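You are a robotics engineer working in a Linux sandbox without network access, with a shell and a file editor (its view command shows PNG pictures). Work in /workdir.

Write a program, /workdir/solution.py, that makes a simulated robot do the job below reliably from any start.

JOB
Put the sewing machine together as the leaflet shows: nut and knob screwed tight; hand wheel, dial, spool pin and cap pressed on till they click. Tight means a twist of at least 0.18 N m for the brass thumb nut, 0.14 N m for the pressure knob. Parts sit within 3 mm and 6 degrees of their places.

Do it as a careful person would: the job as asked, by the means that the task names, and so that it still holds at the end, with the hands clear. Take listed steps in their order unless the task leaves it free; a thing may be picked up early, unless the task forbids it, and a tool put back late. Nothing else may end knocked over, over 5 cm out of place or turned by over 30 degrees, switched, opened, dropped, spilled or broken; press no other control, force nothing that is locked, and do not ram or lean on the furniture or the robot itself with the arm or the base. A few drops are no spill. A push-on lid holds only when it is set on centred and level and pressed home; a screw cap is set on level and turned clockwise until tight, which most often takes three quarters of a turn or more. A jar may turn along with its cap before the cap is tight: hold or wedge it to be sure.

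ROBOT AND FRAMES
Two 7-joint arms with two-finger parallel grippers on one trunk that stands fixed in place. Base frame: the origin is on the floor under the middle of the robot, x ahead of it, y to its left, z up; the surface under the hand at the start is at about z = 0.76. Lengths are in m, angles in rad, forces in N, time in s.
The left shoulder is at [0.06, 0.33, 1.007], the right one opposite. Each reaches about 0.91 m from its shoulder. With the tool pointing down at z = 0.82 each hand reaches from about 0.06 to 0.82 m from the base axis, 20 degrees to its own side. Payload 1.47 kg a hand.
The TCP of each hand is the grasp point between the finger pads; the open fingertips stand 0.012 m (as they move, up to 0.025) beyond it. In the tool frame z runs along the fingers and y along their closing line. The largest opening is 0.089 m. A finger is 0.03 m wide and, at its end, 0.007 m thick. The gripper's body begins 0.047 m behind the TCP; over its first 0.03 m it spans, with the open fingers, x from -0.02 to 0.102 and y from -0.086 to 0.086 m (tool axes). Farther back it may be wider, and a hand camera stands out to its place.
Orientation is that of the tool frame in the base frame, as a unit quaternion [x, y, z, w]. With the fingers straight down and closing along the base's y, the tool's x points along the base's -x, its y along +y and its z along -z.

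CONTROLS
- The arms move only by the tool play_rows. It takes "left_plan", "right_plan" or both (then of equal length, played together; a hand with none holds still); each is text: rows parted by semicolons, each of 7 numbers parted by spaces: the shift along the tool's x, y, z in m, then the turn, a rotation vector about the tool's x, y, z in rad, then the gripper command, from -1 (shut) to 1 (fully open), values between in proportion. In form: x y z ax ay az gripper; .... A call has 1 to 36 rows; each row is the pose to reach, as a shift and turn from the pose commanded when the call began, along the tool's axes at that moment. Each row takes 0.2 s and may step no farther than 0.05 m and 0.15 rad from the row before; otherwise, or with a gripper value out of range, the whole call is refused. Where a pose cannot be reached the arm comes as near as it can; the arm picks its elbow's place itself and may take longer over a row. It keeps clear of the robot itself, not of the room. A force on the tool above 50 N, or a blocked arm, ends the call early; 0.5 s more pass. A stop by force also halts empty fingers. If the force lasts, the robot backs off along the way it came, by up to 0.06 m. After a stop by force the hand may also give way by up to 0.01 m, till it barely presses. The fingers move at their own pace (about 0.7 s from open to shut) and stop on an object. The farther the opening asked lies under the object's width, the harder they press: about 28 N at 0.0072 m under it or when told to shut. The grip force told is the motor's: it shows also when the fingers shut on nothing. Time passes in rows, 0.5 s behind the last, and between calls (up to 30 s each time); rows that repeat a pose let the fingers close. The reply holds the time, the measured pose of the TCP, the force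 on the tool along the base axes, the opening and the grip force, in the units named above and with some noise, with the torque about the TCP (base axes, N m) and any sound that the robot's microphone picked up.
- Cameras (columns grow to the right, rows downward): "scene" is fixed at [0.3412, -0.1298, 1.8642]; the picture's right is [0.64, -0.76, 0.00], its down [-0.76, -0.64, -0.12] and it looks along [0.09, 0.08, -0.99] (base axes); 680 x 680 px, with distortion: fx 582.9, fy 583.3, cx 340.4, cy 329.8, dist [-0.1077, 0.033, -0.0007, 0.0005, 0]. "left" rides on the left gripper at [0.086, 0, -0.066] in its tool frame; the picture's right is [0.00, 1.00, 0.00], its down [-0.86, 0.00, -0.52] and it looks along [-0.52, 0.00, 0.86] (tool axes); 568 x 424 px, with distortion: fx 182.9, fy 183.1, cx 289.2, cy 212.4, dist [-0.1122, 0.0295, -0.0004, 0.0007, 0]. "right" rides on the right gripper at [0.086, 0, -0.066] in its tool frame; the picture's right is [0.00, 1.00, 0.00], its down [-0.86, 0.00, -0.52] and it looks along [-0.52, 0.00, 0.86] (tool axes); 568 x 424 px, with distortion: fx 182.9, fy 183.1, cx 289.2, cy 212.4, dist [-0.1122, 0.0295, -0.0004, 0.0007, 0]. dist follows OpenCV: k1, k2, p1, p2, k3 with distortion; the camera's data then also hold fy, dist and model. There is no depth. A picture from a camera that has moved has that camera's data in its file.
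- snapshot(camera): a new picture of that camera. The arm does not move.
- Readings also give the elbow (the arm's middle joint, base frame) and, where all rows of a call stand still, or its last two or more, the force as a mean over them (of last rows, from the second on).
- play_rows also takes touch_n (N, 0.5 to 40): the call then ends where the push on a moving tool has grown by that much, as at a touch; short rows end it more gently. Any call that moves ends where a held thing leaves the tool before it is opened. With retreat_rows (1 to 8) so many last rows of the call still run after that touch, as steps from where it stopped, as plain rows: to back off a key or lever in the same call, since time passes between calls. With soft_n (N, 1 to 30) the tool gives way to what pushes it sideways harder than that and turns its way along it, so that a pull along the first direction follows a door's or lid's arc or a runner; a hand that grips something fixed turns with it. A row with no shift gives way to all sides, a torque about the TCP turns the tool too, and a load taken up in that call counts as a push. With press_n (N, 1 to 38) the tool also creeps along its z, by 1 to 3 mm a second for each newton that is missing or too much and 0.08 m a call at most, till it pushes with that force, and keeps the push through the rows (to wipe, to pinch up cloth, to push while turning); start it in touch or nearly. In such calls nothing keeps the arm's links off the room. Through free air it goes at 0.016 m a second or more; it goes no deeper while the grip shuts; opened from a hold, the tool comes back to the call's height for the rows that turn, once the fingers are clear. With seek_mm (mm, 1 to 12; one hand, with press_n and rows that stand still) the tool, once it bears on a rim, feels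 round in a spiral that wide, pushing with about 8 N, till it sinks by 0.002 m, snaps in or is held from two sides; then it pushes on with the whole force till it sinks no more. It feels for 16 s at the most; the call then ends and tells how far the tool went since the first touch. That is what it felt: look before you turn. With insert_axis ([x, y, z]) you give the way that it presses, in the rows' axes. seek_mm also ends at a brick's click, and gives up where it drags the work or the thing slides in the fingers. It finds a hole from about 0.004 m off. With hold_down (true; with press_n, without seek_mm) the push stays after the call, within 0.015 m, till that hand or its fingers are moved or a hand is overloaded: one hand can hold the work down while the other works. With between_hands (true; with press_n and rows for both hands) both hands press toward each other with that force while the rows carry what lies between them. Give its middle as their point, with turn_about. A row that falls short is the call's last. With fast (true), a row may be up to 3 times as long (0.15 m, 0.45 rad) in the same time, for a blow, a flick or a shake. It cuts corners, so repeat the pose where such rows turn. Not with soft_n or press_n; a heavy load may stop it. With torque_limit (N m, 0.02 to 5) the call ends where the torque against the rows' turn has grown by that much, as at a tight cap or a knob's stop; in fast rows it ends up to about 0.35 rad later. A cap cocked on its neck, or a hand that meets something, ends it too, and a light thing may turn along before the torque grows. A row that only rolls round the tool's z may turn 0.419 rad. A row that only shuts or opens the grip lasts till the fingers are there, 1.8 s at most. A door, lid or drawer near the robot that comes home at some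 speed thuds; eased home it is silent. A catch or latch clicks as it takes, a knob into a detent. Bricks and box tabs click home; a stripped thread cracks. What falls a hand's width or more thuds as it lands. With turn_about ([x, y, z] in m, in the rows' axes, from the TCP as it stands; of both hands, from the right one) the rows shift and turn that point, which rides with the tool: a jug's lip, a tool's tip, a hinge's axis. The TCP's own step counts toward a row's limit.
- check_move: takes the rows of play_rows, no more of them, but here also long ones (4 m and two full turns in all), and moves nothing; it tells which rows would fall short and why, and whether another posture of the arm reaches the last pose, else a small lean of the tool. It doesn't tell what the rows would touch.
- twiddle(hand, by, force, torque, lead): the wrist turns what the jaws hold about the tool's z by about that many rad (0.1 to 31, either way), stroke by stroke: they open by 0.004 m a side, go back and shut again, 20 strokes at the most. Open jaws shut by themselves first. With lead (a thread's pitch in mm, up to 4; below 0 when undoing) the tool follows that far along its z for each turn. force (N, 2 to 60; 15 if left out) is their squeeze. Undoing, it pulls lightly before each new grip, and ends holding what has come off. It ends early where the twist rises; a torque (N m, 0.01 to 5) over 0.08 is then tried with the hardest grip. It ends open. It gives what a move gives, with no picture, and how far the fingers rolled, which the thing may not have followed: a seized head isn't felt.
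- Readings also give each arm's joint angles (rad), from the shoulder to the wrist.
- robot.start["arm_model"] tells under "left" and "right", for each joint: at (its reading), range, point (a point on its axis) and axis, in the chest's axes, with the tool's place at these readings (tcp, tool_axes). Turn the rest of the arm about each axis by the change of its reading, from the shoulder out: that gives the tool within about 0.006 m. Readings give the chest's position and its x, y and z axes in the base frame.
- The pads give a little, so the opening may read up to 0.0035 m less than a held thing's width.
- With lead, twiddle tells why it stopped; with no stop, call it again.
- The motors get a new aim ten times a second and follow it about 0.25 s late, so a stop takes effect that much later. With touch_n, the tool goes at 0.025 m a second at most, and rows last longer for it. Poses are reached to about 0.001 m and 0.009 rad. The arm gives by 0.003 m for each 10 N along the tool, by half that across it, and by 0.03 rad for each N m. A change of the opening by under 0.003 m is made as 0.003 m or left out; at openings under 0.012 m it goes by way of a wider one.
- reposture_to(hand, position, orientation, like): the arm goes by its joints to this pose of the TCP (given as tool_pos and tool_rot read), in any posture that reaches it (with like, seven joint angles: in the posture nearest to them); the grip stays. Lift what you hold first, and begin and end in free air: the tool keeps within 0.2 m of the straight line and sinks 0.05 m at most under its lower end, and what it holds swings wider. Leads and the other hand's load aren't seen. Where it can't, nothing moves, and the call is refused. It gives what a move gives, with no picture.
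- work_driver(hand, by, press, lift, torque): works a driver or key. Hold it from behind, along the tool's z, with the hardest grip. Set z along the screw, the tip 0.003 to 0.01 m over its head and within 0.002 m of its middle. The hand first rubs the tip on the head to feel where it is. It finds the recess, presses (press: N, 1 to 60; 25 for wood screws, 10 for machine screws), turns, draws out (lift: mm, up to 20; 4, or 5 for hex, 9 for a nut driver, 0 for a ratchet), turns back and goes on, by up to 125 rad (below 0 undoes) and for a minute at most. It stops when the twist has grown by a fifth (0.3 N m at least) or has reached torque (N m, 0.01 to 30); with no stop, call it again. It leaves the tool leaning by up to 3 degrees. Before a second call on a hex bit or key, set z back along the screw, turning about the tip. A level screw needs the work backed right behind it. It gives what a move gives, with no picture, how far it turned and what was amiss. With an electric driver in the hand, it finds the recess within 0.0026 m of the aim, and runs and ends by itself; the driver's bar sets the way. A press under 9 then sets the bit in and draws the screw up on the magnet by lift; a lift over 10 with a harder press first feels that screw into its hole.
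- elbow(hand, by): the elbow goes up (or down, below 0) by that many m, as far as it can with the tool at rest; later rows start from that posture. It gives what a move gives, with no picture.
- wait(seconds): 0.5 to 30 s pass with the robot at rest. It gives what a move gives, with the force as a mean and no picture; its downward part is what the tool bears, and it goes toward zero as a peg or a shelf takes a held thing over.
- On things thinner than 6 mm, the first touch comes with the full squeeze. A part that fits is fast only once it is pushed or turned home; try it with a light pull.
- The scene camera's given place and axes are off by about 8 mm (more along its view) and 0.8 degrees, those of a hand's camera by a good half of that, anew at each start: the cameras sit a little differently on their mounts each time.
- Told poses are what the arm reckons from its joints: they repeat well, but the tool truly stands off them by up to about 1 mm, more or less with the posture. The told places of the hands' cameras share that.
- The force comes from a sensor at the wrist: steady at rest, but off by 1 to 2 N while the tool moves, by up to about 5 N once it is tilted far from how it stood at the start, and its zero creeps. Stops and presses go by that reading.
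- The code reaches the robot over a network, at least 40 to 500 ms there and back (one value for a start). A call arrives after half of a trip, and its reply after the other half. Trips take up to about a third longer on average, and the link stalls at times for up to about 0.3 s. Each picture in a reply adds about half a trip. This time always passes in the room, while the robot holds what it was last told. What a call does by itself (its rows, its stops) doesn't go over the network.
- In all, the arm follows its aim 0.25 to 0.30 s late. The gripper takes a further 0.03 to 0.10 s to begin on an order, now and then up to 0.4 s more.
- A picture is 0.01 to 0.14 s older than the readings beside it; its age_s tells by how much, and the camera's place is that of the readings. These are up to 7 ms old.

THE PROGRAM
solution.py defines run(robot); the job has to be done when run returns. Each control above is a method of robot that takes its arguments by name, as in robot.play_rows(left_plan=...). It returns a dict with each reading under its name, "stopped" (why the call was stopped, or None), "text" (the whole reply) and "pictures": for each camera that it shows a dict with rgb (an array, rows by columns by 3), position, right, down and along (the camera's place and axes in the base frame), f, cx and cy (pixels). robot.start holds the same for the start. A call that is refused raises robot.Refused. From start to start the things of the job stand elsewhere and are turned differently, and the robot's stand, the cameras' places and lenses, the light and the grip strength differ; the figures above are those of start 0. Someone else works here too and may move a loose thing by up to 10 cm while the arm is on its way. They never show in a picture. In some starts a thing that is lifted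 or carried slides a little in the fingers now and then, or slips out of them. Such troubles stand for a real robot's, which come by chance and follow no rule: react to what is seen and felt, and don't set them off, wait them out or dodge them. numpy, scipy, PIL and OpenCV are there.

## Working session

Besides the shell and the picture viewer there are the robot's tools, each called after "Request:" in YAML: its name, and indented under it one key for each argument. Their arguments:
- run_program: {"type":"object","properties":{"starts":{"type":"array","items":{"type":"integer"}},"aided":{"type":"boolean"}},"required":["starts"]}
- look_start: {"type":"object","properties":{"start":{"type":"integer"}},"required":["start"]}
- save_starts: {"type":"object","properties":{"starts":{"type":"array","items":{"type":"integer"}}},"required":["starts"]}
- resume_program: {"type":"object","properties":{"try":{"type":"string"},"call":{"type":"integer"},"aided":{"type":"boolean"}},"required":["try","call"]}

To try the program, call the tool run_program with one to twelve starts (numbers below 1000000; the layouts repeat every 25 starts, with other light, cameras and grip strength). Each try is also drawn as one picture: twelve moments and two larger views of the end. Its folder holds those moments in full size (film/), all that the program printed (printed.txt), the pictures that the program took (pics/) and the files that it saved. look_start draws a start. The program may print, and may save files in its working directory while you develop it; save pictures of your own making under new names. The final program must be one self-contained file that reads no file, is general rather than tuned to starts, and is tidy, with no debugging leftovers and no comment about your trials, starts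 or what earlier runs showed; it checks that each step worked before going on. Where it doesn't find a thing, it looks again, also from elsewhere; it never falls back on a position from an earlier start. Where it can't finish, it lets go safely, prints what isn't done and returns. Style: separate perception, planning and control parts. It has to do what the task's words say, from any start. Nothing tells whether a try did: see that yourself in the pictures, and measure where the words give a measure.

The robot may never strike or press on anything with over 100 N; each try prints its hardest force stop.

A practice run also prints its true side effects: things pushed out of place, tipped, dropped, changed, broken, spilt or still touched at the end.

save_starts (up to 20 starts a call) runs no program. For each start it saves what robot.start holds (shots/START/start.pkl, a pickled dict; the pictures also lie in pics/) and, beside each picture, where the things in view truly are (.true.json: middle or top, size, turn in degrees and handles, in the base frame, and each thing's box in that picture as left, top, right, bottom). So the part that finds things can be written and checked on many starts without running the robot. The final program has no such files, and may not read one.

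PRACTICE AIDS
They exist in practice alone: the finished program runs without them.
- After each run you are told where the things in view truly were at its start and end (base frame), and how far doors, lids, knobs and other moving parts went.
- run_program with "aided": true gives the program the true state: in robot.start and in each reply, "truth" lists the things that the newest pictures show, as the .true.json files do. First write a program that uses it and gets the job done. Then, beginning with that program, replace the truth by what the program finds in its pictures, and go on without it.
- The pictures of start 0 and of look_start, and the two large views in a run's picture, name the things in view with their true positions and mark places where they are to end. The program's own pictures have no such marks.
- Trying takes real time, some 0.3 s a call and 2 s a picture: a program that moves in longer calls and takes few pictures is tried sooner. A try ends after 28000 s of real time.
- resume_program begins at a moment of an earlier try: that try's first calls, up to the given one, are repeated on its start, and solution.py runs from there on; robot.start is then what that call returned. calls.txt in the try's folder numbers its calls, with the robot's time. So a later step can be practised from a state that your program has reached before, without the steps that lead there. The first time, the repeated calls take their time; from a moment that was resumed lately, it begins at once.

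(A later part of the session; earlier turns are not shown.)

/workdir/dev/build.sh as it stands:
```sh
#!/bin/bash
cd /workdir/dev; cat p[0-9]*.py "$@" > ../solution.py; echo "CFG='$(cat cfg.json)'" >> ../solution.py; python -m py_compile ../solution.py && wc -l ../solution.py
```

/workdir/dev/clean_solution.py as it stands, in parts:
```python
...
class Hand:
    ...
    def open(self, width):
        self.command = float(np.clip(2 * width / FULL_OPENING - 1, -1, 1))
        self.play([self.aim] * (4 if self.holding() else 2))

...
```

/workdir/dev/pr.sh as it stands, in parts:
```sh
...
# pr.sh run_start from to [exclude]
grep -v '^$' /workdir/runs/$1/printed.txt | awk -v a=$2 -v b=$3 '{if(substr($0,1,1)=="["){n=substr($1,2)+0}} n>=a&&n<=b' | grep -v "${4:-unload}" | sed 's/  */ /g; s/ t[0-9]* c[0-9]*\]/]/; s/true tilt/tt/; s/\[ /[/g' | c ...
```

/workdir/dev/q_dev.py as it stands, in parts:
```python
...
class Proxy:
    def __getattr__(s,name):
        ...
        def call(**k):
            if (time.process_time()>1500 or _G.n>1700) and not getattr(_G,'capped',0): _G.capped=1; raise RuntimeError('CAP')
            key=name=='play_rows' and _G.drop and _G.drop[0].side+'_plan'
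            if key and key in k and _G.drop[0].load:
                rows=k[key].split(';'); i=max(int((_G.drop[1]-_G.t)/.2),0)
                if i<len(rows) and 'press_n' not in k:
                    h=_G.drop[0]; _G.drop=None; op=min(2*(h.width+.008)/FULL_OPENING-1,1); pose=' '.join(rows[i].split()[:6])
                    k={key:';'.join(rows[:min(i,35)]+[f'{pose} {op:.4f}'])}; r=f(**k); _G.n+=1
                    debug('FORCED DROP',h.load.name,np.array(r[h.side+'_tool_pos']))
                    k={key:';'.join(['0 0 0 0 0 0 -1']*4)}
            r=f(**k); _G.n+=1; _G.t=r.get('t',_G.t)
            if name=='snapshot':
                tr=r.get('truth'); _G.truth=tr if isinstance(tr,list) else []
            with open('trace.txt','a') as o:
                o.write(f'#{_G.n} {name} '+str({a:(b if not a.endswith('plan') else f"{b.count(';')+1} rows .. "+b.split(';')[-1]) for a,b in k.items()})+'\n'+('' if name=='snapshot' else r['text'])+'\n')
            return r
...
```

```bash
cd /workdir; for s in 201 204 216 219 220 208; do echo "== $s"; grep -a "TROUBLE\|ALL DONE\|GAVE\|Error\|no brace\|short landing" runs/029_start$s/printed.txt | cut -c1-150; awk '/^#/{n=$1} /^heard/{printf "%s %s %s; ", n,$2,$3}' runs/029_start$s/trace.txt; echo; grep -a "\] swing" runs/029_start$s/printed.txt | awk '{printf "%s:%s ", $1,$5}'; echo; grep -a "twiddle" runs/029_start$s/printed.txt | cut -c1-170 | grep -a "torque asked"; done
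```

```text
== 201
[750 t2089 c341] short landing [-0.5 -0.8 -4.3  0.   0.   0. ] [0.5  0.65 1.21]
[801 t2191 c350] short landing [-0.5  0.1 -4.5 -0.3  0.4  0. ] [0.69 0.8  1.3 ]
[843 t2269 c363] ALL DONE
#408 snap ; #462 snap ; #545 snap ; #798 snap ; 
[224:0.57 [283:0.52 [343:0.21 [374:0.06 [420:0.11 [473:3.25 [477:3.61 [502:-0.47 [557:0.44 [613:-0.21 [684:0.21 [756:0.21 [834:0.24 [843:0.11 
[275 t846 c192] twiddle 39.41 [  0.3   0.  -10.2  -0.6   0.7 130.7] the twist at the wrist rose to the torque asked for 
[277 t860 c192] twiddle 39.41 [  0.1  -0.5 -11.9  -0.1   1.  130.7] the twist at the wrist rose to the torque asked for 
[335 t1147 c203] twiddle 37.52 [-0.4  0.2 -5.  -0.5  0.8 68.8] the twist at the wrist rose to the torque asked for 
[337 t1159 c203] twiddle 37.54 [-0.1  0.1 -5.  -0.2  0.7 67. ] the twist at the wrist rose to the torque asked for 
== 204
[758 t2181 c450] short landing [-0.8 -0.6 -4.8  0.   0.   0. ] [-0.18 -0.2  -0.03]
[847 t2344 c473] ALL DONE
#450 snap ; #504 snap ; #586 snap ; #805 snap ; 
[251:0.69 [311:1.61 [315:0.77 [365:0.86 [414:0.77 [459:0.93 [515:3.5 [519:3.3 [543:0.23 [599:-0.24 [630:0.41 [698:0.56 [763:0.95 [838:0.93 [847:0.47 
[301 t975 c332] twiddle 38.73 [ -0.1   0.3  -7.7   2.5  -0.5 -84.3] the twist at the wrist rose to the torque asked for 
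[303 t1021 c332] twiddle 42.53 [  0.1   0.4  -8.3   1.8  -0.4 -86.2] the twist at the wrist rose to the torque asked for 
[305 t1035 c332] twiddle 42.53 [ -0.2   0.4  -8.3   2.3  -0.7 -87.9] the twist at the wrist rose to the torque asked for 
[357 t1312 c345] twiddle 37.94 [ 0.1  0.7 -5.4 -0.6 -0.  48.8] the twist at the wrist rose to the torque asked for 
[359 t1326 c345] twiddle 38.31 [ 0.2  0.6 -5.2  0.  -0.1 26. ] the twist at the wrist rose to the torque asked for 
== 216
[702 t1945 c298] short landing [-0.6  0.2 -4.8  0.2  0.5  0.1] [-0.44 -0.21 -0.04]
[773 t2073 c313] short landing [-0.5 -0.1 -4.1 -0.1  0.5 -0. ] [-1.12  0.16 -0.85]
[832 t2193 c328] short landing [-0.3  0.5 -4.  -0.2  0.5 -0.1] [-0.58  0.13 -0.88]
[874 t2271 c342] ALL DONE
#447 snap ; #505 snap ; #591 snap ; #829 snap ; 
[244:0.06 [311:0.22 [378:-0.15 [412:0.64 [462:0.69 [516:4.47 [520:4.32 [546:-0.16 [605:0.47 [633:-0.12 [707:0.66 [864:0.54 [874:0.9 
[303 t906 c190] twiddle 39.15 [ -1.2   0.3  -8.1  -1.3   2.  151.2] the twist at the wrist rose to the torque asked for 
[305 t918 c190] twiddle 39.17 [ -0.9   0.1  -8.1  -0.7   1.9 149.6] the twist at the wrist rose to the torque asked for 
[370 t1230 c214] twiddle 37.52 [ 0.   1.  -6.1 -0.2 -0.3 48.2] the twist at the wrist rose to the torque asked for 
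[372 t1242 c214] twiddle 37.54 [ 0.1  0.9 -6.  -0.2 -0.5 47.2] the twist at the wrist rose to the torque asked for 
== 219
[397 t1178 c166] TROUBLE needle bar it slipped out of the fingers
[813 t2074 c391] short landing [-1.2 -0.3 -4.   0.   0.   0. ] [-0.64  0.1   0.52]
[905 t2221 c415] ALL DONE
#494 snap ; #548 snap ; #636 snap ; #864 snap ; 
[242:0.28 [301:0.32 [379:0.28 [402:0.68 [408:0.89 [460:0.91 [504:0.99 [563:3.91 [567:3.62 [592:0.77 [650:0.8 [685:0.85 [752:0.62 [818:1.49 [899:1.26 [905:1.36 
[293 t818 c143] twiddle 39.04 [   0.1    0.5   -7.9    1.    -2.1 -155. ] the twist at the wrist rose to the torque asked for 
[295 t830 c143] twiddle 39.06 [   0.     0.2   -8.     1.7   -2.1 -155.9] the twist at the wrist rose to the torque asked for 
[371 t1116 c157] twiddle 37.49 [  -0.5   -1.1   -5.9    1.    -1.  -175.9] the twist at the wrist rose to the torque asked for 
[373 t1128 c157] twiddle 37.51 [  -0.7   -1.7   -6.     0.9   -0.9 -178.9] the twist at the wrist rose to the torque asked for 
== 220
[809 t1900 c275] ALL DONE
#384 snap ; #439 snap ; #521 snap ; #767 snap ; 
[239:1.16 [277:1.13 [282:0.75 [322:0.53 [350:0.62 [394:0.88 [450:3.8 [454:3.82 [480:0.08 [534:0.43 [564:0.51 [638:0.47 [727:0.43 [801:0.53 [809:0.95 
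[269 t758 c132] twiddle 38.34 [  0.6  -1.1  -9.1   0.7  -1.4 -59.3] the twist at the wrist rose to the torque asked for 
[271 t770 c132] twiddle 38.36 [  0.9  -0.9  -8.8   0.8  -1.3 -61.1] the twist at the wrist rose to the torque asked for 
[314 t1008 c141] twiddle 37.51 [  0.   -0.3  -7.8   0.1   0.3 -10.3] the twist at the wrist rose to the torque asked for 
[316 t1022 c141] twiddle 37.53 [ -0.1  -0.5  -9.2   0.2   0.1 -11. ] the twist at the wrist rose to the torque asked for 
== 208
[363 t1277 c243] TROUBLE needle bar it slipped out of the fingers
[757 t2174 c395] short landing [-0.4 -0.1 -4.3 -0.5  0.3 -0. ] [ 0.51 -0.76 -0.33]
[860 t2394 c419] ALL DONE
#435 snap ; #489 snap ; #575 snap ; #813 snap ; 
[240:-0.67 [304:-0.09 [346:-0.0 [401:0.5 [446:0.43 [500:2.28 [504:2.45 [529:-0.44 [589:-0.37 [616:0.29 [693:0.23 [766:0.18 [850:0.57 [860:0.6 
[296 t942 c224] twiddle 39.11 [  0.1  -0.3  -7.5  -0.5  -0.4 -37.7] the twist at the wrist rose to the torque asked for 
[298 t955 c224] twiddle 39.13 [  0.3  -0.2  -7.4  -0.1  -0.3 -39.6] the twist at the wrist rose to the torque asked for 
[338 t1207 c232] twiddle 37.51 [  0.2   0.7  -6.5   0.2  -0.  -11.1] the twist at the wrist rose to the torque asked for 
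[340 t1220 c232] twiddle 37.53 [  0.2   0.8  -6.4   0.2  -0.  -14.9] the twist at the wrist rose to the torque asked for 
```

View /workdir/runs/029_start201/film.png

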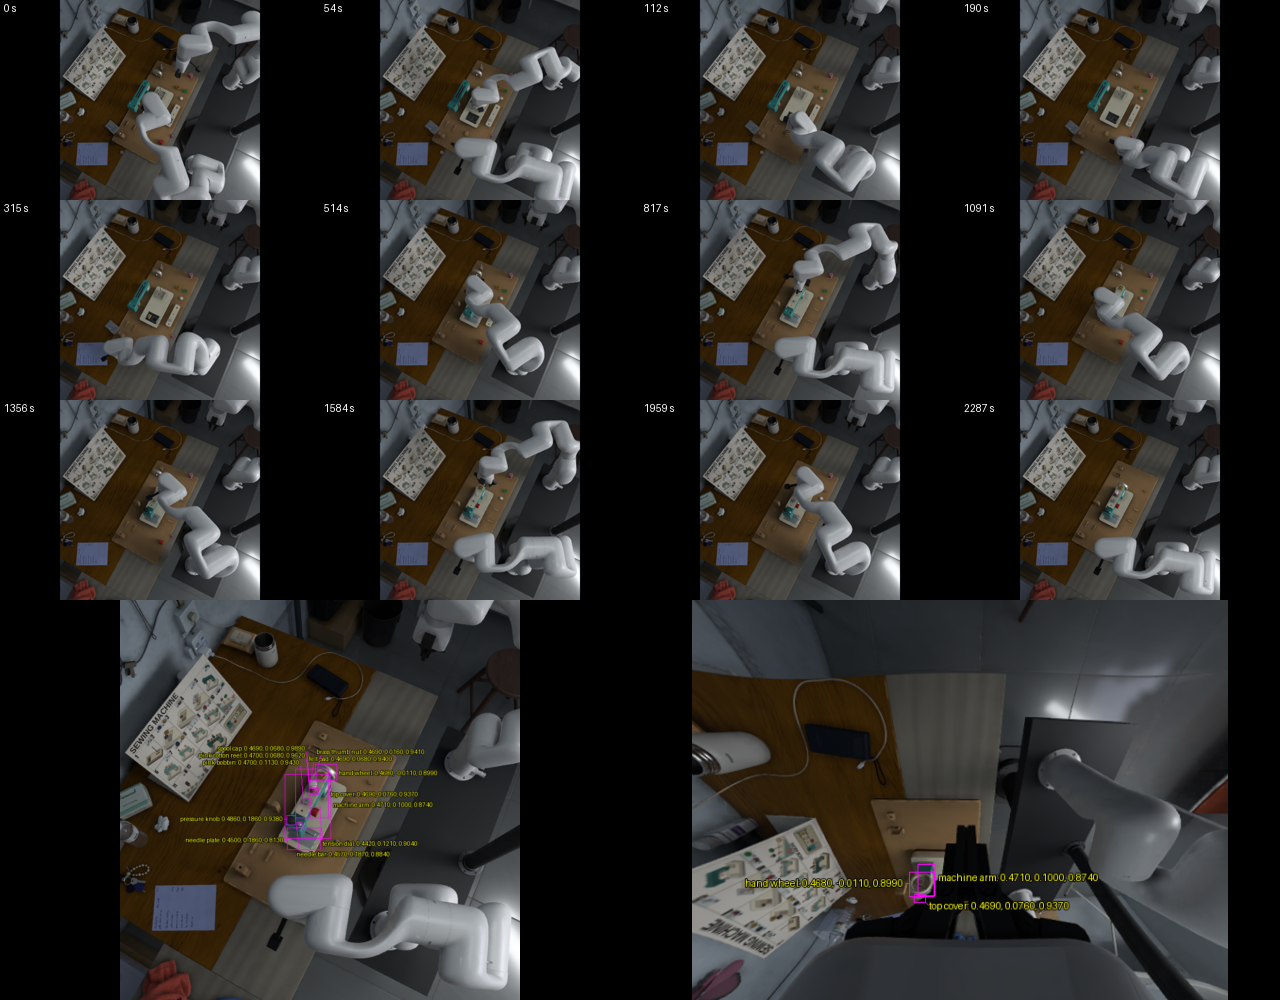

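```bash
cd /workdir; echo; for d in runs/0[12]*; do n=$(grep -a -c "TROUBLE machine arm" $d/printed.txt); [ "$n" != 0 ] && echo "$d $n $(grep -a -c 'FORCED DROP machine' $d/printed.txt) $(grep -a 'GAVE UP machine\|checkpoint machine arm' $d/printed.txt | cut -c1-90)"; done; echo; cat runs/02[349]*/printed.txt runs/01[5-9]*/printed.txt | grep -a "slipped" | grep -a TROUBLE | sed 's/.*TROUBLE //' | sort | uniq -c
```

```text
runs/020_start82 1 0 [302 t700 c151] == checkpoint machine arm
runs/020_start91 1 0 [209 t447 c126] == checkpoint machine arm
runs/021_start103 1 0 [251 t578 c113] == checkpoint machine arm
runs/021_start106 1 0 [331 t735 c122] == checkpoint machine arm
runs/023_start125 1 1 [337 t1088 c1456] == checkpoint machine arm
runs/023_start127 12 1 [682 t3396 c15910] GAVE UP machine arm machine arm: it was not found
runs/023_start130 1 1 [118 t309 c181] == checkpoint machine arm
runs/023_start140 1 0 [147 t345 c118] == checkpoint machine arm
runs/023_start142 1 1 
runs/023_start146 1 1 [147 t405 c269] == checkpoint machine arm
runs/023_start147 1 1 [131 t350 c320] == checkpoint machine arm
runs/023_start148 2 1 [495 t1579 c3751] GAVE UP machine arm machine arm: it does not stay in its place
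runs/023_start149 2 1 
runs/024_start168 1 0 [329 t684 c240] == checkpoint machine arm

      1 feed dog it slipped out of the fingers
      1 lower bobbin it slipped out of the fingers
      8 machine arm it slipped out of the fingers
      2 needle bar it slipped out of the fingers
      6 needle plate it slipped out of the fingers
      2 pressure knob it slipped out of the fingers
     12 top cover it slipped out of the fingers
```

```bash
cd /workdir; cat dev/lib.py | cut -c1-220; cat dev/q_exp.py | head -30 | cut -c1-200
```

```text
import sys,pickle,glob,json,time; sys.path.insert(0,'/workdir/dev')
for _f in sorted(glob.glob('/workdir/dev/p[0-9]*.py')): exec(compile(open(_f).read(),_f,'exec'))
from vw import sheet
np.set_printoptions(precision=2,suppress=True,linewidth=170)
def overlay(view,items,c,half,n=360,gain=1.3,others=Solids()):
    c=np.array(c); u=view.project(np.array([c]))[0]; r=half/np.linalg.norm(c-view.eye)*view.focal[0]/max(.6,unit(c-view.eye)@view.pose[:3,2]); s=n/(2*r)
    M=np.array([[s,0,n/2-s*u[0]],[0,s,n/2-s*u[1]]]); im=np.clip(cv2.warpAffine(view.rgb,M,(n,n),flags=cv2.INTER_CUBIC)*gain,0,255).astype(np.uint8)
    for shape,pose in items:
        t=Trace(shape,pose,view,others,2)
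        if len(t.index)<1: continue
        g,sup=t.misses(t.pixels,.7)
        for p,q in zip(t.pixels,sup):
            cv2.circle(im,tuple(np.round((M@np.r_[p,1])*8).astype(int)),7,(0,255,0) if q>.4 else (255,0,0),-1,cv2.LINE_AA,3)
    return im
def mmdeg(d): return np.round(np.r_[d[:3]*1e3,d[3:]/DEG],2)
RUNS=['008_start14','009_start26','009_start27','010_start43','010_start44','010_start45','010_start47']
def load_run(run):
    d=pickle.load(open(f'/workdir/runs/{run}/log.pkl','rb')); w=World(); w.kit=d['kit']; cams={}
    for s in HANDS: cams[s]=Camera(); vars(cams[s]).update(d['cams'][s])
    for p in w.parts.values():
        if p.rack is not None: p.pose=w.kit@p.rack
    vs=[]
    for e in d['log']:
        v=View(e['picture'],cams[e['side']],gripper_solids(round(e['width']/MM))); v.tag=e['tag']; v.truth=e['truth']; v.side=e['side']; vs.append(v)
    return w,vs,d
for _n in ('_G','Proxy'): globals()[_n]=type(_n,(),{})
class _U(pickle.Unpickler):
    def find_class(s,m,n): return globals()[n] if m in('<run_path>',) else super().find_class(m,n)
def load_try(run,name='views.pkl'):
    a,V=_U(open(glob.glob(f'/workdir/runs/{run}*/{name}')[0],'rb')).load()
    if name=='views.pkl' and not V:
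        f=open(glob.glob(f'/workdir/runs/{run}*/views.bin')[0],'rb')
        try:
            while True:
                v=View.__new__(View); vars(v).update(pickle.load(f)); b=Solids(); vars(b).update(v.blockers); v.blockers=b; v.camera=a.hands[HANDS.index(v.side)].camera; V.append(v)
        except EOFError: pass
    for new in kit_parts():
        old=a.world.parts[new.name]; new.handled=getattr(old,'handled',False); new.offered=getattr(old,'offered',False); new.pose,new.fitted,new.fast=old.pose,old.fitted,getattr(old,"fast",True); a.world.parts[new.name]=
    a.world.board,a.world.bed=board_shape(),bed_shape()
    for h,o in zip(a.hands,a.hands[::-1]): h.neighbour=Shape().box((-90, 140), (-115, 115), (-350, 60)).solids.at(o.rest)+Shape().cylinder((*o.kinematics.shoulder[:2] / MM, 0), 130, (600, 1300)).solids
    return a,({v.n:v for v in V} if name=='views.pkl' else V)
def measure(build,params,items,others=Solids(),fitpose=True,rounds=(2.0,1.2,.7,.6)):
    """Gauss-Newton on shape parameters (mm). items: list of [pose, views]."""
    names=list(params); x=np.array([params[k] for k in names],float); x0=x.copy()
    for spread in rounds:
        for it in range(2):
            s=build(**dict(zip(names,x))); H=np.eye(len(x))/9; g=(x0-x)/9
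            ds=[build(**dict(zip(names,x+1e-3*e))) for e in np.eye(len(x))]
            for item in items:
                if fitpose: item[0]=fit_pose(s,item[0],item[1],slack(1,1),others,(spread,))
                for t in traces_of(s,item[0],item[1],others,math.ceil(2.2*spread+.5)):
                    eye=carry(inverse(item[0]),t.view.eye)
                    J=np.array([dot(t.view.project(carry(item[0],d.outline(eye)[0][t.index]))-t.pixels,t.normal)/1e-3 if len(d.edges)==len(s.edges) else 0*t.weight for d in ds]).T
                    gap,sup=t.misses(t.pixels,spread); wt=t.weight*sup/.8
                    H+=J.T@(J*wt[:,None]); g+=J.T@(wt*gap)
            x+=np.linalg.solve(H,g)
    sd=np.sqrt(np.diag(np.linalg.inv(H)))
    print(', '.join(f'{k}={v:.2f}±{e:.2f}' for k,v,e in zip(names,x,sd))); return build(**dict(zip(names,x)))
def run(robot):
    print(sorted(robot.start.keys()), robot.start.get('heard'))
    r=robot.snapshot(camera='right'); print(sorted(r.keys()), r['text'][:300])
    r=robot.wait(seconds=1); print(r.get('heard'))
```

```bash
cd /workdir; for r in 020_start82 020_start91 021_start103 021_start106 023_start140 024_start168 023_start125 023_start127 023_start130 023_start142 023_start146 023_start147 023_start148 023_start149; do echo "== $r"; grep -a -A40 "TROUBLE machine arm" runs/$r/printed.txt | grep -a "TROUBLE machine\|examine machine arm" | head -3 | cut -c1-190;  grep -a "FORCED DROP machine" runs/$r/printed.txt | cut -c1-100; done; echo; for d in runs/01[5-9]* runs/02[0149]*; do grep -a "slipped" $d/printed.txt | grep -a TROUBLE | sed "s#.*TROUBLE ##; s# it slipped.*##"; done | sort | uniq -c; ls -d runs/01[5-9]* runs/02[0149]* | wc -l
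```

```text
== 020_start82
[266 t627 c145] TROUBLE machine arm it would not go in
[277 t647 c147] examine machine arm 2 0.73 0.73 0.98 1851.2 at [638.9 -51.  834.7] tilt 0.4 ERR [-1.1 -0.   0.7] true tilt 0
[302 t700 c151] examine machine arm 3 0.69 0.67 0.97 2864.8 at [518.1 -50.8 873.8] tilt 1.3 ERR [-0.9  0.2 -0.2] true tilt 1
== 020_start91
[178 t384 c122] TROUBLE machine arm the left hand has no clear way
[184 t393 c123] examine machine arm 2 0.73 0.78 0.9 1773.1 at [737.7  99.2 834.7] tilt 0.2 ERR [-1.3  0.2  0.7] true tilt 0
[209 t447 c125] examine machine arm 2 0.77 0.82 0.93 1984.0 at [617.1  98.7 874.4] tilt 0.9 ERR [-1.9 -0.3  0.4] true tilt 1
== 021_start103
[213 t495 c108] TROUBLE machine arm it would not go in
[223 t514 c110] examine machine arm 2 0.77 0.82 0.94 1817.54 at [588.4  -0.5 835.1] tilt 0.3 ERR [-0.6  0.5  1.1] true tilt 0
[251 t578 c113] examine machine arm 2 0.78 0.8 0.98 1958.92 at [466.5  -1.  873.5] tilt 0.9 ERR [-1.5  0.  -0.5] true tilt 1
== 021_start106
[300 t671 c117] TROUBLE machine arm it slipped out of the fingers
[306 t682 c118] examine machine arm 2 0.78 0.84 0.92 1975.74 at [688.2 -52.  835. ] tilt 0.3 ERR [-0.8  0.   1. ] true tilt 0
[331 t735 c122] examine machine arm 2 0.73 0.75 0.94 1783.49 at [568.6 -51.2 873.6] tilt 1.1 ERR [-0.4 -0.2 -0.4] true tilt 1
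== 023_start140
[116 t280 c113] TROUBLE machine arm it slipped out of the fingers
[122 t290 c114] examine machine arm 2 0.79 0.83 0.98 1842.67 at [589.1  51.  834.8] tilt 0.1 ERR [-1.9  0.   0.8] true tilt 0
[147 t345 c118] examine machine arm 2 0.77 0.8 0.97 1910.83 at [467.3  49.7 874. ] tilt 0.6 ERR [-1.7  0.7  0. ] true tilt 1
== 024_start168
[292 t604 c232] TROUBLE machine arm it would not go in
[304 t629 c235] examine machine arm 3 0.73 0.73 0.95 2764.73 at [640.1  48.7 834.7] tilt 0.3 ERR [-0.9 -1.3  0.7] true tilt 0
[329 t684 c240] examine machine arm 2 0.74 0.75 0.97 2011.45 at [513.4  53.4 874.4] tilt 1.0 ERR [-1.6 -0.6  0.4] true tilt 1
== 023_start125
[262 t966 c1451] TROUBLE machine arm it slipped out of the fingers
[267 t973 c1452] examine machine arm 2 0.74 0.76 0.96 2009.14 at [588.9 -52.7 834.9] tilt 1.0 ERR [-1.1 -0.7  0.9] true tilt 0
[337 t1088 c1456] examine machine arm 2 0.75 0.75 0.98 1999.79 at [467.2 -51.8 873.9] tilt 0.8 ERR [-1.8 -0.8 -0.1] true tilt 1
[261 t962 c1451] FORCED DROP machine arm [ 0.59 -0.06  0.93]
== 023_start127
[112 t299 c116] TROUBLE machine arm it slipped out of the fingers
[120 t316 c303] examine machine arm 3 0.18 0.15 0.61 2781.69 at [696.3 -85.  872.6] tilt 4.0 ERR [-34.7   9.   17.6] true tilt 90
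[127 t360 c569] examine machine arm 3 0.08 0.14 0.2 2788.28 at [612.  -96.4 875.6] tilt 0.6 ERR [-119.    -2.4   20.6] true tilt 90
[111 t293 c116] FORCED DROP machine arm [ 0.66 -0.12  1.05]
== 023_start130
[110 t296 c179] TROUBLE machine arm it slipped out of the fingers
[118 t309 c181] examine machine arm 3 0.68 0.69 0.9 2455.48 at [568.1  48.6 873.7] tilt 0.9 ERR [ 0.1 -0.4 -0.3] true tilt 1
[109 t292 c179] FORCED DROP machine arm [0.57 0.04 1.06]
== 023_start142
[228 t460 c173] TROUBLE machine arm the left hand did not get where it was sent
[116 t326 c170] FORCED DROP machine arm [0.52 0.04 1.05]
== 023_start146
[142 t398 c268] TROUBLE machine arm it slipped out of the fingers
[147 t405 c269] examine machine arm 2 0.77 0.8 0.95 1804.15 at [467.7  99.3 873.9] tilt 0.7 ERR [-2.3  0.3 -0.1] true tilt 1
[141 t394 c268] FORCED DROP machine arm [0.47 0.09 1.05]
== 023_start147
[123 t336 c318] TROUBLE machine arm it slipped out of the fingers
[131 t350 c320] examine machine arm 3 0.7 0.71 0.94 2641.92 at [519.7 -50.8 874.4] tilt 0.8 ERR [-0.3  0.2  0.4] true tilt 0
[122 t332 c318] FORCED DROP machine arm [ 0.52 -0.06  1.05]
== 023_start148
[149 t418 c170] TROUBLE machine arm it slipped out of the fingers
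[157 t434 c349] examine machine arm 3 0.27 0.42 0.25 913.06 at [568.3  26.3 796.3] tilt 89.7 ERR [-126.7 -217.7  -28.7] true tilt 172
[164 t479 c611] examine machine arm 3 0.07 0.12 0.19 2524.79 at [535.1  29.5 861.2] tilt 2.4 ERR [-159.9 -214.5   36.2] true tilt 172
[148 t412 c170] FORCED DROP machine arm [ 0.57 -0.01  1.11]
== 023_start149
[107 t312 c151] TROUBLE machine arm it slipped out of the fingers
[115 t327 c338] examine machine arm 3 0.32 0.48 0.26 969.01 at [569.3  26.3 795. ] tilt 89.7 ERR [  90.3 -370.7    2. ] true tilt 90
[121 t369 c617] examine machine arm 3 0.31 0.47 0.26 788.54 at [567.6  25.5 796.5] tilt 90.1 ERR [  88.6 -371.5    3.5] true tilt 90
[106 t305 c151] FORCED DROP machine arm [ 0.57 -0.01  1.11]

      2 brass thumb nut
      1 feed dog
      4 lower bobbin
      1 machine arm
      2 needle bar
      2 pressure knob
      4 top cover
      2 winder bobbin
39
```

```bash
cd /workdir; cat > /tmp/t60.py <<'EOF'
import glob,re,os
for d in sorted(glob.glob('runs/01[5-9]*')+glob.glob('runs/02[0134 9]*')):
    if not os.path.exists(d+'/trace.txt'): continue
    P=open(d+'/printed.txt',errors='ignore').read().split('\n')
    T=open(d+'/trace.txt').read()
    calls={int(m.group(1)):m.group(2) for m in re.finditer(r'^#(\d+) (.*?)(?=^#\d+ |\Z)',T,re.S|re.M)}
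    last=None; forced=False
    for l in P:
        m=re.match(r'\[(\d+) t(\d+)',l)
        if not m: continue
        n,t=int(m.group(1)),int(m.group(2))
        if '] shut' in l: last=(n,t); forced=False
        if '] plan' in l: side=l.split()[4]
        if 'FORCED' in l: forced=True
        if 'slipped' in l and not forced and last:
            def pos(n):
                m=re.search(side+r'_tool_pos: \[(.*?)\]',calls.get(n,'')); return m and [float(x) for x in m.group(1).split(',')]
            a,b=pos(last[0]),pos(n)
            print(d[5:],l.split('TROUBLE')[1].split(' it ')[0],'dt',t-last[1],'calls',n-last[0],'moved',a and b and [round((y-x)*1e3) for x,y in zip(a,b)])
EOF
python /tmp/t60.py
```

```text
016_start29  pressure knob dt 9 calls 4 moved [11, -88, 166]
019_start50  top cover dt 1 calls 2 moved [0, 0, 24]
019_start69  pressure knob dt 11 calls 4 moved [-80, -17, 89]
020_start76  winder bobbin dt 10 calls 4 moved [99, 51, 31]
020_start80  lower bobbin dt 8 calls 4 moved [-8, -84, 150]
020_start80  lower bobbin dt 9 calls 4 moved [-60, -203, 138]
020_start82  brass thumb nut dt 6 calls 4 moved [0, 0, 174]
020_start93  brass thumb nut dt 7 calls 4 moved [20, 11, 137]
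020_start93  winder bobbin dt 7 calls 4 moved [31, -44, 170]
021_start106  machine arm dt 5 calls 4 moved [-7, 1, 127]
021_start106  top cover dt 4 calls 4 moved [-1, 0, 123]
021_start106  top cover dt 1 calls 2 moved [0, 0, 20]
021_start108  top cover dt 5 calls 4 moved [86, -20, 176]
021_start109  lower bobbin dt 19 calls 8 moved [-209, -289, 35]
023_start140  machine arm dt 5 calls 4 moved [-1, 1, 124]
024_start167  lower bobbin dt 9 calls 4 moved [-5, -70, 65]
024_start172  feed dog dt 7 calls 4 moved [24, -28, 44]
029_start208  needle bar dt 5 calls 2 moved [-1, 0, 78]
029_start219  needle bar dt 10 calls 4 moved [-97, -176, 166]
```

```bash
cd /workdir; for d in runs/01* runs/02*; do n=$(grep -a -c "FORCED DROP" $d/printed.txt); [ "$n" != 0 ] && echo "$d: $(grep -a 'FORCED DROP' $d/printed.txt | sed 's/.*FORCED DROP //; s/ \[.*//' | tr '\n' ',') => $(grep -a 'GAVE UP\|ALL DONE\|Error' $d/printed.txt | sed 's/^\[[^]]*\] //' | cut -c1-70 | tr '\n' ';')"; done
```

```text
runs/023_start125: needle plate,machine arm,top cover,top cover, => GAVE UP needle plate needle plate: there is no way to hold it;
runs/023_start127: needle plate,machine arm, => GAVE UP machine arm machine arm: it was not found;
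runs/023_start130: needle plate,machine arm,top cover,top cover, => 
runs/023_start132: needle plate,top cover, => 
runs/023_start140: needle plate,top cover,top cover, => 
runs/023_start142: needle plate,machine arm, => TypeError: can't multiply sequence by non-int of type 'numpy.bool';TypeError: can't multiply sequence by non-int of type 'numpy.bool';
runs/023_start146: needle plate,machine arm,top cover,top cover, => 
runs/023_start147: needle plate,machine arm,top cover,top cover, => 
runs/023_start148: needle plate,machine arm, => GAVE UP machine arm machine arm: it does not stay in its place;
runs/023_start149: needle plate,machine arm, => TypeError: can't multiply sequence by non-int of type 'numpy.bool';TypeError: can't multiply sequence by non-int of type 'numpy.bool';
```

```bash
cd /workdir/dev; sed -i 's/time.process_time()>1500 or _G.n>1700/time.process_time()>1800 or _G.n>2400/' q_dev.py; echo '{"until":null,"state":null,"drops":{"bobbin case":1,"feed dog":1,"lower bobbin":0.5,"brass thumb nut":0.5,"pressure knob":0.5,"needle bar":1,"spool pin":1,"tension dial":1,"hand wheel":1,"winder bobbin":0.5,"felt pad":1,"cotton reel":1,"spool cap":1}}' > cfg.json; ./build.sh q_dev.py
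```

```text
2940 ../solution.py
```

Request:
run_program:
  starts: [230,237,241,248]
  aided: true

```text
start 230: the program ran to its end; ended at 3360 s after 1165 calls; force stops 0; side effects: none; picture: runs/030_start230/film.png
truly, at the start (base frame, m): feed dog middle [0.417, 0.201, 0.777], turned 108.0 degrees; bobbin case middle [0.364, 0.253, 0.764], turned 77.0 degrees; pink bobbin middle [0.662, 0.461, 0.766], turned -132.0 degrees; pink bobbin middle [0.409, 0.115, 0.775], turned -173.0 degrees; needle plate middle [0.655, 0.245, 0.785], turned -90.0 degrees; machine arm middle [0.689, 0.049, 0.834], turned -90.0 degrees; top cover middle [0.405, -0.045, 0.788], turned 89.0 degrees; needle bar middle [0.665, 0.33, 0.836], turned -90.0 degrees; felt pad middle [0.43, -0.15, 0.779], turned -90.0 degrees; pink cotton reel middle [0.6, -0.254, 0.789], turned 85.0 degrees; brass thumb nut middle [0.555, -0.15, 0.776], turned -90.0 degrees; pressure knob middle [0.623, 0.327, 0.777], turned 123.0 degrees; hand wheel middle [0.666, -0.168, 0.805], turned 180.0 degrees; tension dial middle [0.425, 0.25, 0.783], turned -90.0 degrees; spool pin middle [0.665, -0.235, 0.805], turned -90.0 degrees; spool cap middle [0.513, -0.132, 0.775], turned -2.0 degrees
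truly, at the end (base frame, m): pink bobbin middle [0.57, 0.064, 0.943], turned -14.0 degrees; needle plate middle [0.551, 0.136, 0.813], turned -90.0 degrees; machine arm middle [0.571, 0.05, 0.874], turned -90.0 degrees; top cover middle [0.569, 0.026, 0.937], turned -91.0 degrees; needle bar middle [0.556, 0.137, 0.884], turned 13.0 degrees; felt pad middle [0.569, 0.017, 0.94], turned 163.0 degrees; pink cotton reel middle [0.569, 0.018, 0.962], turned 109.0 degrees; brass thumb nut middle [0.569, -0.034, 0.941], turned 126.0 degrees; pressure knob middle [0.586, 0.136, 0.938], turned -154.0 degrees; hand wheel middle [0.569, -0.061, 0.899], turned 180.0 degrees; tension dial middle [0.542, 0.071, 0.904], turned 90.0 degrees; spool pin middle [0.569, 0.018, 0.959], turned -31.0 degrees; spool cap middle [0.568, -0.01, 0.945], turned 49.0 degrees
truly, parts that move: blue door tag turns from -35 (shut) to 35 (open) degrees: -0 at the start, -0 to -0 on the way, -0 at the end

start 237: the program ran to its end; ended at 2320 s after 836 calls; force stops 0; side effects: none; picture: runs/030_start237/film.png
truly, at the start (base frame, m): feed dog middle [0.377, 0.122, 0.774], turned 41.0 degrees; bobbin case middle [0.389, 0.258, 0.773], turned 6.0 degrees; pink bobbin middle [0.36, 0.075, 0.766], turned 135.0 degrees; pink bobbin middle [0.709, 0.314, 0.775], turned 62.0 degrees; needle plate middle [0.655, 0.195, 0.785], turned -90.0 degrees; machine arm middle [0.688, -0.001, 0.834], turned -90.0 degrees; top cover middle [0.409, -0.067, 0.788], turned -76.0 degrees; needle bar middle [0.665, 0.28, 0.836], turned -90.0 degrees; felt pad middle [0.43, -0.2, 0.779], turned -90.0 degrees; pink cotton reel middle [0.572, -0.314, 0.789], turned 156.0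 degrees; brass thumb nut middle [0.591, -0.203, 0.776], turned 110.0 degrees; pressure knob middle [0.475, 0.186, 0.777], turned 100.0 degrees; hand wheel middle [0.666, -0.218, 0.805], turned -180.0 degrees; tension dial middle [0.425, 0.2, 0.783], turned -90.0 degrees; spool pin middle [0.665, -0.285, 0.805], turned -90.0 degrees; spool cap middle [0.493, -0.2, 0.775], turned -90.0 degrees
truly, at the end (base frame, m): pink bobbin middle [0.567, 0.013, 0.943], turned 57.0 degrees; needle plate middle [0.549, 0.085, 0.813], turned -90.0 degrees; machine arm middle [0.57, 0.0, 0.874], turned -90.0 degrees; top cover middle [0.567, -0.025, 0.937], turned -90.0 degrees; needle bar middle [0.554, 0.086, 0.884], turned -90.0 degrees; felt pad middle [0.43, -0.2, 0.779], turned -90.0 degrees; pink cotton reel middle [0.572, -0.314, 0.789], turned 156.0 degrees; brass thumb nut middle [0.568, -0.084, 0.941], turned -35.0 degrees; pressure knob middle [0.585, 0.086, 0.938], turned 23.0 degrees; hand wheel middle [0.567, -0.111, 0.899], turned 0.0 degrees; tension dial middle [0.541, 0.021, 0.904], turned -90.0 degrees; spool pin middle [0.627, -0.113, 0.775], turned 18.0 degrees; spool cap middle [0.493, -0.2, 0.775], turned -90.0 degrees

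start 241: the program ran to its end; ended at 3667 s after 1277 calls; force stops 0; side effects: none; picture: runs/030_start241/film.png
truly, at the start (base frame, m): feed dog middle [0.411, 0.281, 0.768], turned -23.0 degrees; bobbin case middle [0.491, 0.373, 0.773], turned 29.0 degrees; pink bobbin middle [0.737, 0.523, 0.766], turned 174.0 degrees; pink bobbin middle [0.427, 0.385, 0.771], turned -127.0 degrees; needle plate middle [0.705, 0.295, 0.785], turned -90.0 degrees; machine arm middle [0.739, 0.099, 0.834], turned -90.0 degrees; top cover middle [0.463, 0.09, 0.79], turned -100.0 degrees; needle bar middle [0.715, 0.38, 0.836], turned -90.0 degrees; felt pad middle [0.48, -0.1, 0.779], turned -90.0 degrees; pink cotton reel middle [0.487, -0.202, 0.789], turned 89.0 degrees; brass thumb nut middle [0.531, -0.101, 0.776], turned 16.0 degrees; pressure knob middle [0.695, 0.429, 0.777], turned -149.0 degrees; hand wheel middle [0.716, -0.118, 0.805], turned -180.0 degrees; tension dial middle [0.475, 0.3, 0.783], turned -90.0 degrees; spool pin middle [0.715, -0.185, 0.805], turned -90.0 degrees; spool cap middle [0.428, -0.033, 0.772], turned 88.0 degrees
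truly, at the end (base frame, m): pink bobbin middle [0.62, 0.114, 0.943], turned -55.0 degrees; pink bobbin middle [0.427, 0.385, 0.77], turned -127.0 degrees; needle plate middle [0.6, 0.186, 0.813], turned -90.0 degrees; machine arm middle [0.621, 0.1, 0.874], turned -90.0 degrees; top cover middle [0.62, 0.076, 0.937], turned -90.0 degrees; needle bar middle [0.606, 0.186, 0.883], turned 146.0 degrees; felt pad middle [0.481, -0.1, 0.779], turned -90.0 degrees; pink cotton reel middle [0.487, -0.202, 0.789], turned 89.0 degrees; brass thumb nut middle [0.619, 0.016, 0.941], turned -78.0 degrees; pressure knob middle [0.636, 0.186, 0.938], turned 47.0 degrees; hand wheel middle [0.619, -0.011, 0.899], turned 180.0 degrees; tension dial middle [0.592, 0.121, 0.904], turned 90.0 degrees; spool pin middle [0.685, -0.045, 0.775], turned 28.0 degrees; spool cap middle [0.427, -0.033, 0.771], turned 86.0 degrees

start 248: the program ran to its end; ended at 3060 s after 1160 calls; force stops 0; side effects: none; picture: runs/030_start248/film.png
truly, at the start (base frame, m): feed dog middle [0.589, 0.219, 0.777], turned 118.0 degrees; bobbin case middle [0.391, 0.154, 0.773], turned 86.0 degrees; pink bobbin middle [0.622, 0.442, 0.766], turned -173.0 degrees; pink bobbin middle [0.373, 0.202, 0.766], turned 32.0 degrees; needle plate middle [0.765, 0.267, 0.768], turned 6.0 degrees; machine arm middle [0.688, -0.001, 0.834], turned -90.0 degrees; top cover middle [0.43, 0.002, 0.79], turned -90.0 degrees; needle bar middle [0.665, 0.28, 0.836], turned -90.0 degrees; felt pad middle [0.43, -0.2, 0.779], turned -90.0 degrees; pink cotton reel middle [0.39, -0.289, 0.789], turned -45.0 degrees; brass thumb nut middle [0.502, -0.167, 0.776], turned 59.0 degrees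; pressure knob middle [0.539, 0.166, 0.777], turned -123.0 degrees; hand wheel middle [0.666, -0.218, 0.805], turned -180.0 degrees; tension dial middle [0.425, 0.2, 0.783], turned -90.0 degrees; spool pin middle [0.665, -0.285, 0.805], turned -90.0 degrees; spool cap middle [0.36, -0.062, 0.766], turned -90.0 degrees
truly, at the end (base frame, m): pink bobbin middle [0.57, 0.014, 0.943], turned 27.0 degrees; needle plate middle [0.55, 0.086, 0.813], turned -90.0 degrees; machine arm middle [0.57, 0.0, 0.874], turned -91.0 degrees; top cover middle [0.569, -0.025, 0.937], turned -91.0 degrees; needle bar middle [0.555, 0.086, 0.884], turned -46.0 degrees; felt pad middle [0.569, -0.032, 0.94], turned -120.0 degrees; pink cotton reel middle [0.569, -0.032, 0.962], turned -102.0 degrees; brass thumb nut middle [0.568, -0.084, 0.941], turned -13.0 degrees; pressure knob middle [0.586, 0.086, 0.938], turned 147.0 degrees; hand wheel middle [0.567, -0.111, 0.899], turned -1.0 degrees; tension dial middle [0.542, 0.021, 0.904], turned 89.0 degrees; spool pin middle [0.569, -0.033, 0.959], turned 13.0 degrees; spool cap middle [0.569, -0.033, 0.989], turned -107.0 degrees
```

```bash
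cd /workdir; for s in 230 237 241 248; do echo "== $s"; grep -a "TROUBLE\|ALL DONE\|GAVE\|Error\|FORCED\|checkpoint" runs/030_start$s/printed.txt | grep -av "recovered\|slipped" | sed 's/== checkpoint/ok/; s/ t[0-9]* c/ c/' | cut -c1-110 | tr '\n' '|'; echo; awk '/^#/{n=$1} /^heard/{printf "%s %s %s; ", n,$2,$3}' runs/030_start$s/trace.txt; echo; done
```

```text
== 230
[56 c101] ok prepared|[71 c112] FORCED DROP bobbin case [0.51 0.15 0.86]|[119 c149] ok bobbin case|[140 c165] FORCED DROP feed dog [0.57 0.13 0.83]|[147 c166] ok feed dog|[155 c171] TROUBLE lower bobbin it has moved|[187 c183] ok lower bobbin|[217 c196] ok needle plate|[252 c206] ok machine arm|[285 c216] ok top cover|[349 c226] ok brass thumb nut|[393 c243] FORCED DROP pressure knob [0.56 0.09 0.98]|[437 c250] ok pressure knob|[452 c257] FORCED DROP needle bar [0.66 0.33 1.01]|[495 c322] ok needle bar|[512 c332] FORCED DROP spool pin [ 0.66 -0.23  0.9 ]|[557 c346] ok spool pin|[574 c352] FORCED DROP tension dial [0.47 0.16 0.88]|[665 c389] ok tension dial|[689 c399] FORCED DROP hand wheel [ 0.57 -0.09  0.91]|[776 c486] ok hand wheel|[806 c496] ok winder bobbin|[824 c502] FORCED DROP felt pad [ 0.49 -0.09  1.01]|[929 c534] ok felt pad|[947 c545] FORCED DROP cotton reel [ 0.6  -0.25  0.85]|[1016 c559] ok cotton reel|[1031 c566] FORCED DROP spool cap [0.56 0.   1.03]|[1094 c725] TROUBLE spool cap it was not found|[1101 c742] TROUBLE spool cap there is no way to hold it|[1163 c899] TROUBLE spool cap it was not found|[1163 c899] GAVE UP spool cap spool cap: it was not found|[1164 c899] ok gave up|
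#543 snap ; #623 snap ; #759 snap ; 
== 237
[56 c232] ok prepared|[72 c252] FORCED DROP bobbin case [0.45 0.17 0.87]|[112 c268] ok bobbin case|[130 c280] FORCED DROP feed dog [0.42 0.09 0.84]|[162 c289] ok feed dog|[179 c299] FORCED DROP lower bobbin [0.71 0.32 0.85]|[208 c312] ok lower bobbin|[239 c326] ok needle plate|[289 c338] ok machine arm|[321 c344] ok top cover|[357 c351] ok brass thumb nut|[398 c363] ok pressure knob|[413 c369] FORCED DROP needle bar [0.66 0.28 1.03]|[463 c451] ok needle bar|[480 c462] FORCED DROP spool pin [ 0.63 -0.15  0.99]|[523 c531] TROUBLE spool pin there is no way to hold it|[527 c535] TROUBLE spool pin there is no way to hold it|[531 c539] TROUBLE spool pin there is no way to hold it|[535 c544] TROUBLE spool pin there is no way to hold it|[539 c548] TROUBLE spool pin there is no way to hold it|[546 c552] TROUBLE spool pin there is no way to hold it|[555 c558] TROUBLE spool pin there is no way to hold it|[560 c561] TROUBLE spool pin there is no way to hold it|[564 c565] TROUBLE spool pin there is no way to hold it|[568 c570] TROUBLE spool pin there is no way to hold it|[572 c573] TROUBLE spool pin there is no way to hold it|[572 c573] GAVE UP spool pin spool pin: there is no way to hold it|[574 c573] ok gave up|[593 c578] FORCED DROP tension dial [0.51 0.02 0.92]|[703 c624] ok tension dial|[720 c632] FORCED DROP hand wheel [ 0.64 -0.2   0.89]|[810 c730] ok hand wheel|[834 c740] ok winder bobbin|
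#663 snap ; #791 snap ; 
== 241
[56 c64] ok prepared|[73 c71] FORCED DROP bobbin case [0.58 0.2  0.86]|[103 c119] TROUBLE bobbin case there is no way to hold it|[110 c127] TROUBLE bobbin case there is no way to hold it|[116 c131] TROUBLE bobbin case there is no way to hold it|[122 c139] TROUBLE bobbin case there is no way to hold it|[128 c144] TROUBLE bobbin case there is no way to hold it|[134 c151] TROUBLE bobbin case there is no way to hold it|[140 c156] TROUBLE bobbin case there is no way to hold it|[146 c160] TROUBLE bobbin case there is no way to hold it|[152 c164] TROUBLE bobbin case there is no way to hold it|[158 c172] TROUBLE bobbin case there is no way to hold it|[164 c176] TROUBLE bobbin case there is no way to hold it|[164 c176] GAVE UP bobbin case bobbin case: there is no way to hold it|[165 c177] ok gave up|[183 c190] FORCED DROP feed dog [0.6  0.18 0.83]|[193 c192] ok feed dog|[220 c204] ok needle plate|[247 c214] ok machine arm|[272 c222] ok top cover|[293 c228] FORCED DROP brass thumb nut [0.62 0.02 0.99]|[329 c233] ok brass thumb nut|[371 c250] FORCED DROP pressure knob [0.57 0.08 0.99]|[433 c273] ok pressure knob|[450 c281] FORCED DROP needle bar [0.7  0.36 1.04]|[488 c413] TROUBLE needle bar there is no way to hold it|[495 c419] TROUBLE needle bar there is no way to hold it|[501 c424] TROUBLE needle bar there is no way to hold it|[506 c429] TROUBLE needle bar there is no way to hold it|[514 c437] TROUBLE needle bar there is no way to hold it|[522 c445] TROUBLE needle bar there is no way to hold it|[533 c465] TROUBLE needle bar it has moved|[751 c605] TROUBLE needle bar it would not go in|[814 c677] ok needle bar|[830 c686] FORCED DROP spool pin [ 0.69 -0.08  0.99]|[855 c718] TROUBLE spool pin there is no way to hold it|[922 c905] TROUBLE spool pin it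 was not found|[988 c1069] TROUBLE spool pin it was not found|[988 c1069] GAVE UP spool pin spool pin: it was not found|[989 c1069] ok gave up|[1005 c1073] FORCED DROP tension dial [0.56 0.12 0.92]|[1096 c1104] ok tension dial|[1117 c1112] FORCED DROP hand wheel [ 0.62 -0.04  0.91]|[1201 c1229] ok hand wheel|[1220 c1236] FORCED DROP winder bobbin [0.74 0.52 0.83]|[1276 c1253] ok winder bobbin|
#756 thud ; #1054 snap ; #1188 snap ; 
== 248
[58 c74] ok prepared|[75 c86] FORCED DROP bobbin case [0.39 0.15 0.83]|[107 c96] ok bobbin case|[128 c112] FORCED DROP feed dog [0.57 0.09 0.83]|[137 c115] ok feed dog|[155 c121] FORCED DROP lower bobbin [0.43 0.16 0.85]|[185 c129] ok lower bobbin|[214 c147] ok needle plate|[243 c157] ok machine arm|[268 c164] ok top cover|[307 c171] ok brass thumb nut|[372 c194] ok pressure knob|[389 c204] FORCED DROP needle bar [0.55 0.09 1.1 ]|[520 c676] ok needle bar|[538 c688] FORCED DROP spool pin [ 0.57 -0.03  0.98]|[542 c689] TROUBLE spool pin the right hand did not get where it was sent|[593 c701] ok spool pin|[609 c706] FORCED DROP tension dial [0.49 0.07 0.9 ]|[702 c746] ok tension dial|[721 c753] FORCED DROP hand wheel [ 0.57 -0.15  0.91]|[808 c844] ok hand wheel|[848 c884] FORCED DROP winder bobbin [0.64 0.25 0.96]|[879 c896] ok winder bobbin|[897 c903] FORCED DROP felt pad [ 0.46 -0.18  0.97]|[979 c920] ok felt pad|[994 c931] FORCED DROP cotton reel [ 0.45 -0.24  0.94]|[1065 c945] ok cotton reel|[1082 c953] FORCED DROP spool cap [ 0.57 -0.03  1.03]|[1151 c969] ok spool cap|[1158 c978] ALL DONE|
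#581 snap ; #661 snap ; #794 snap ; #1116 snap ; 
```

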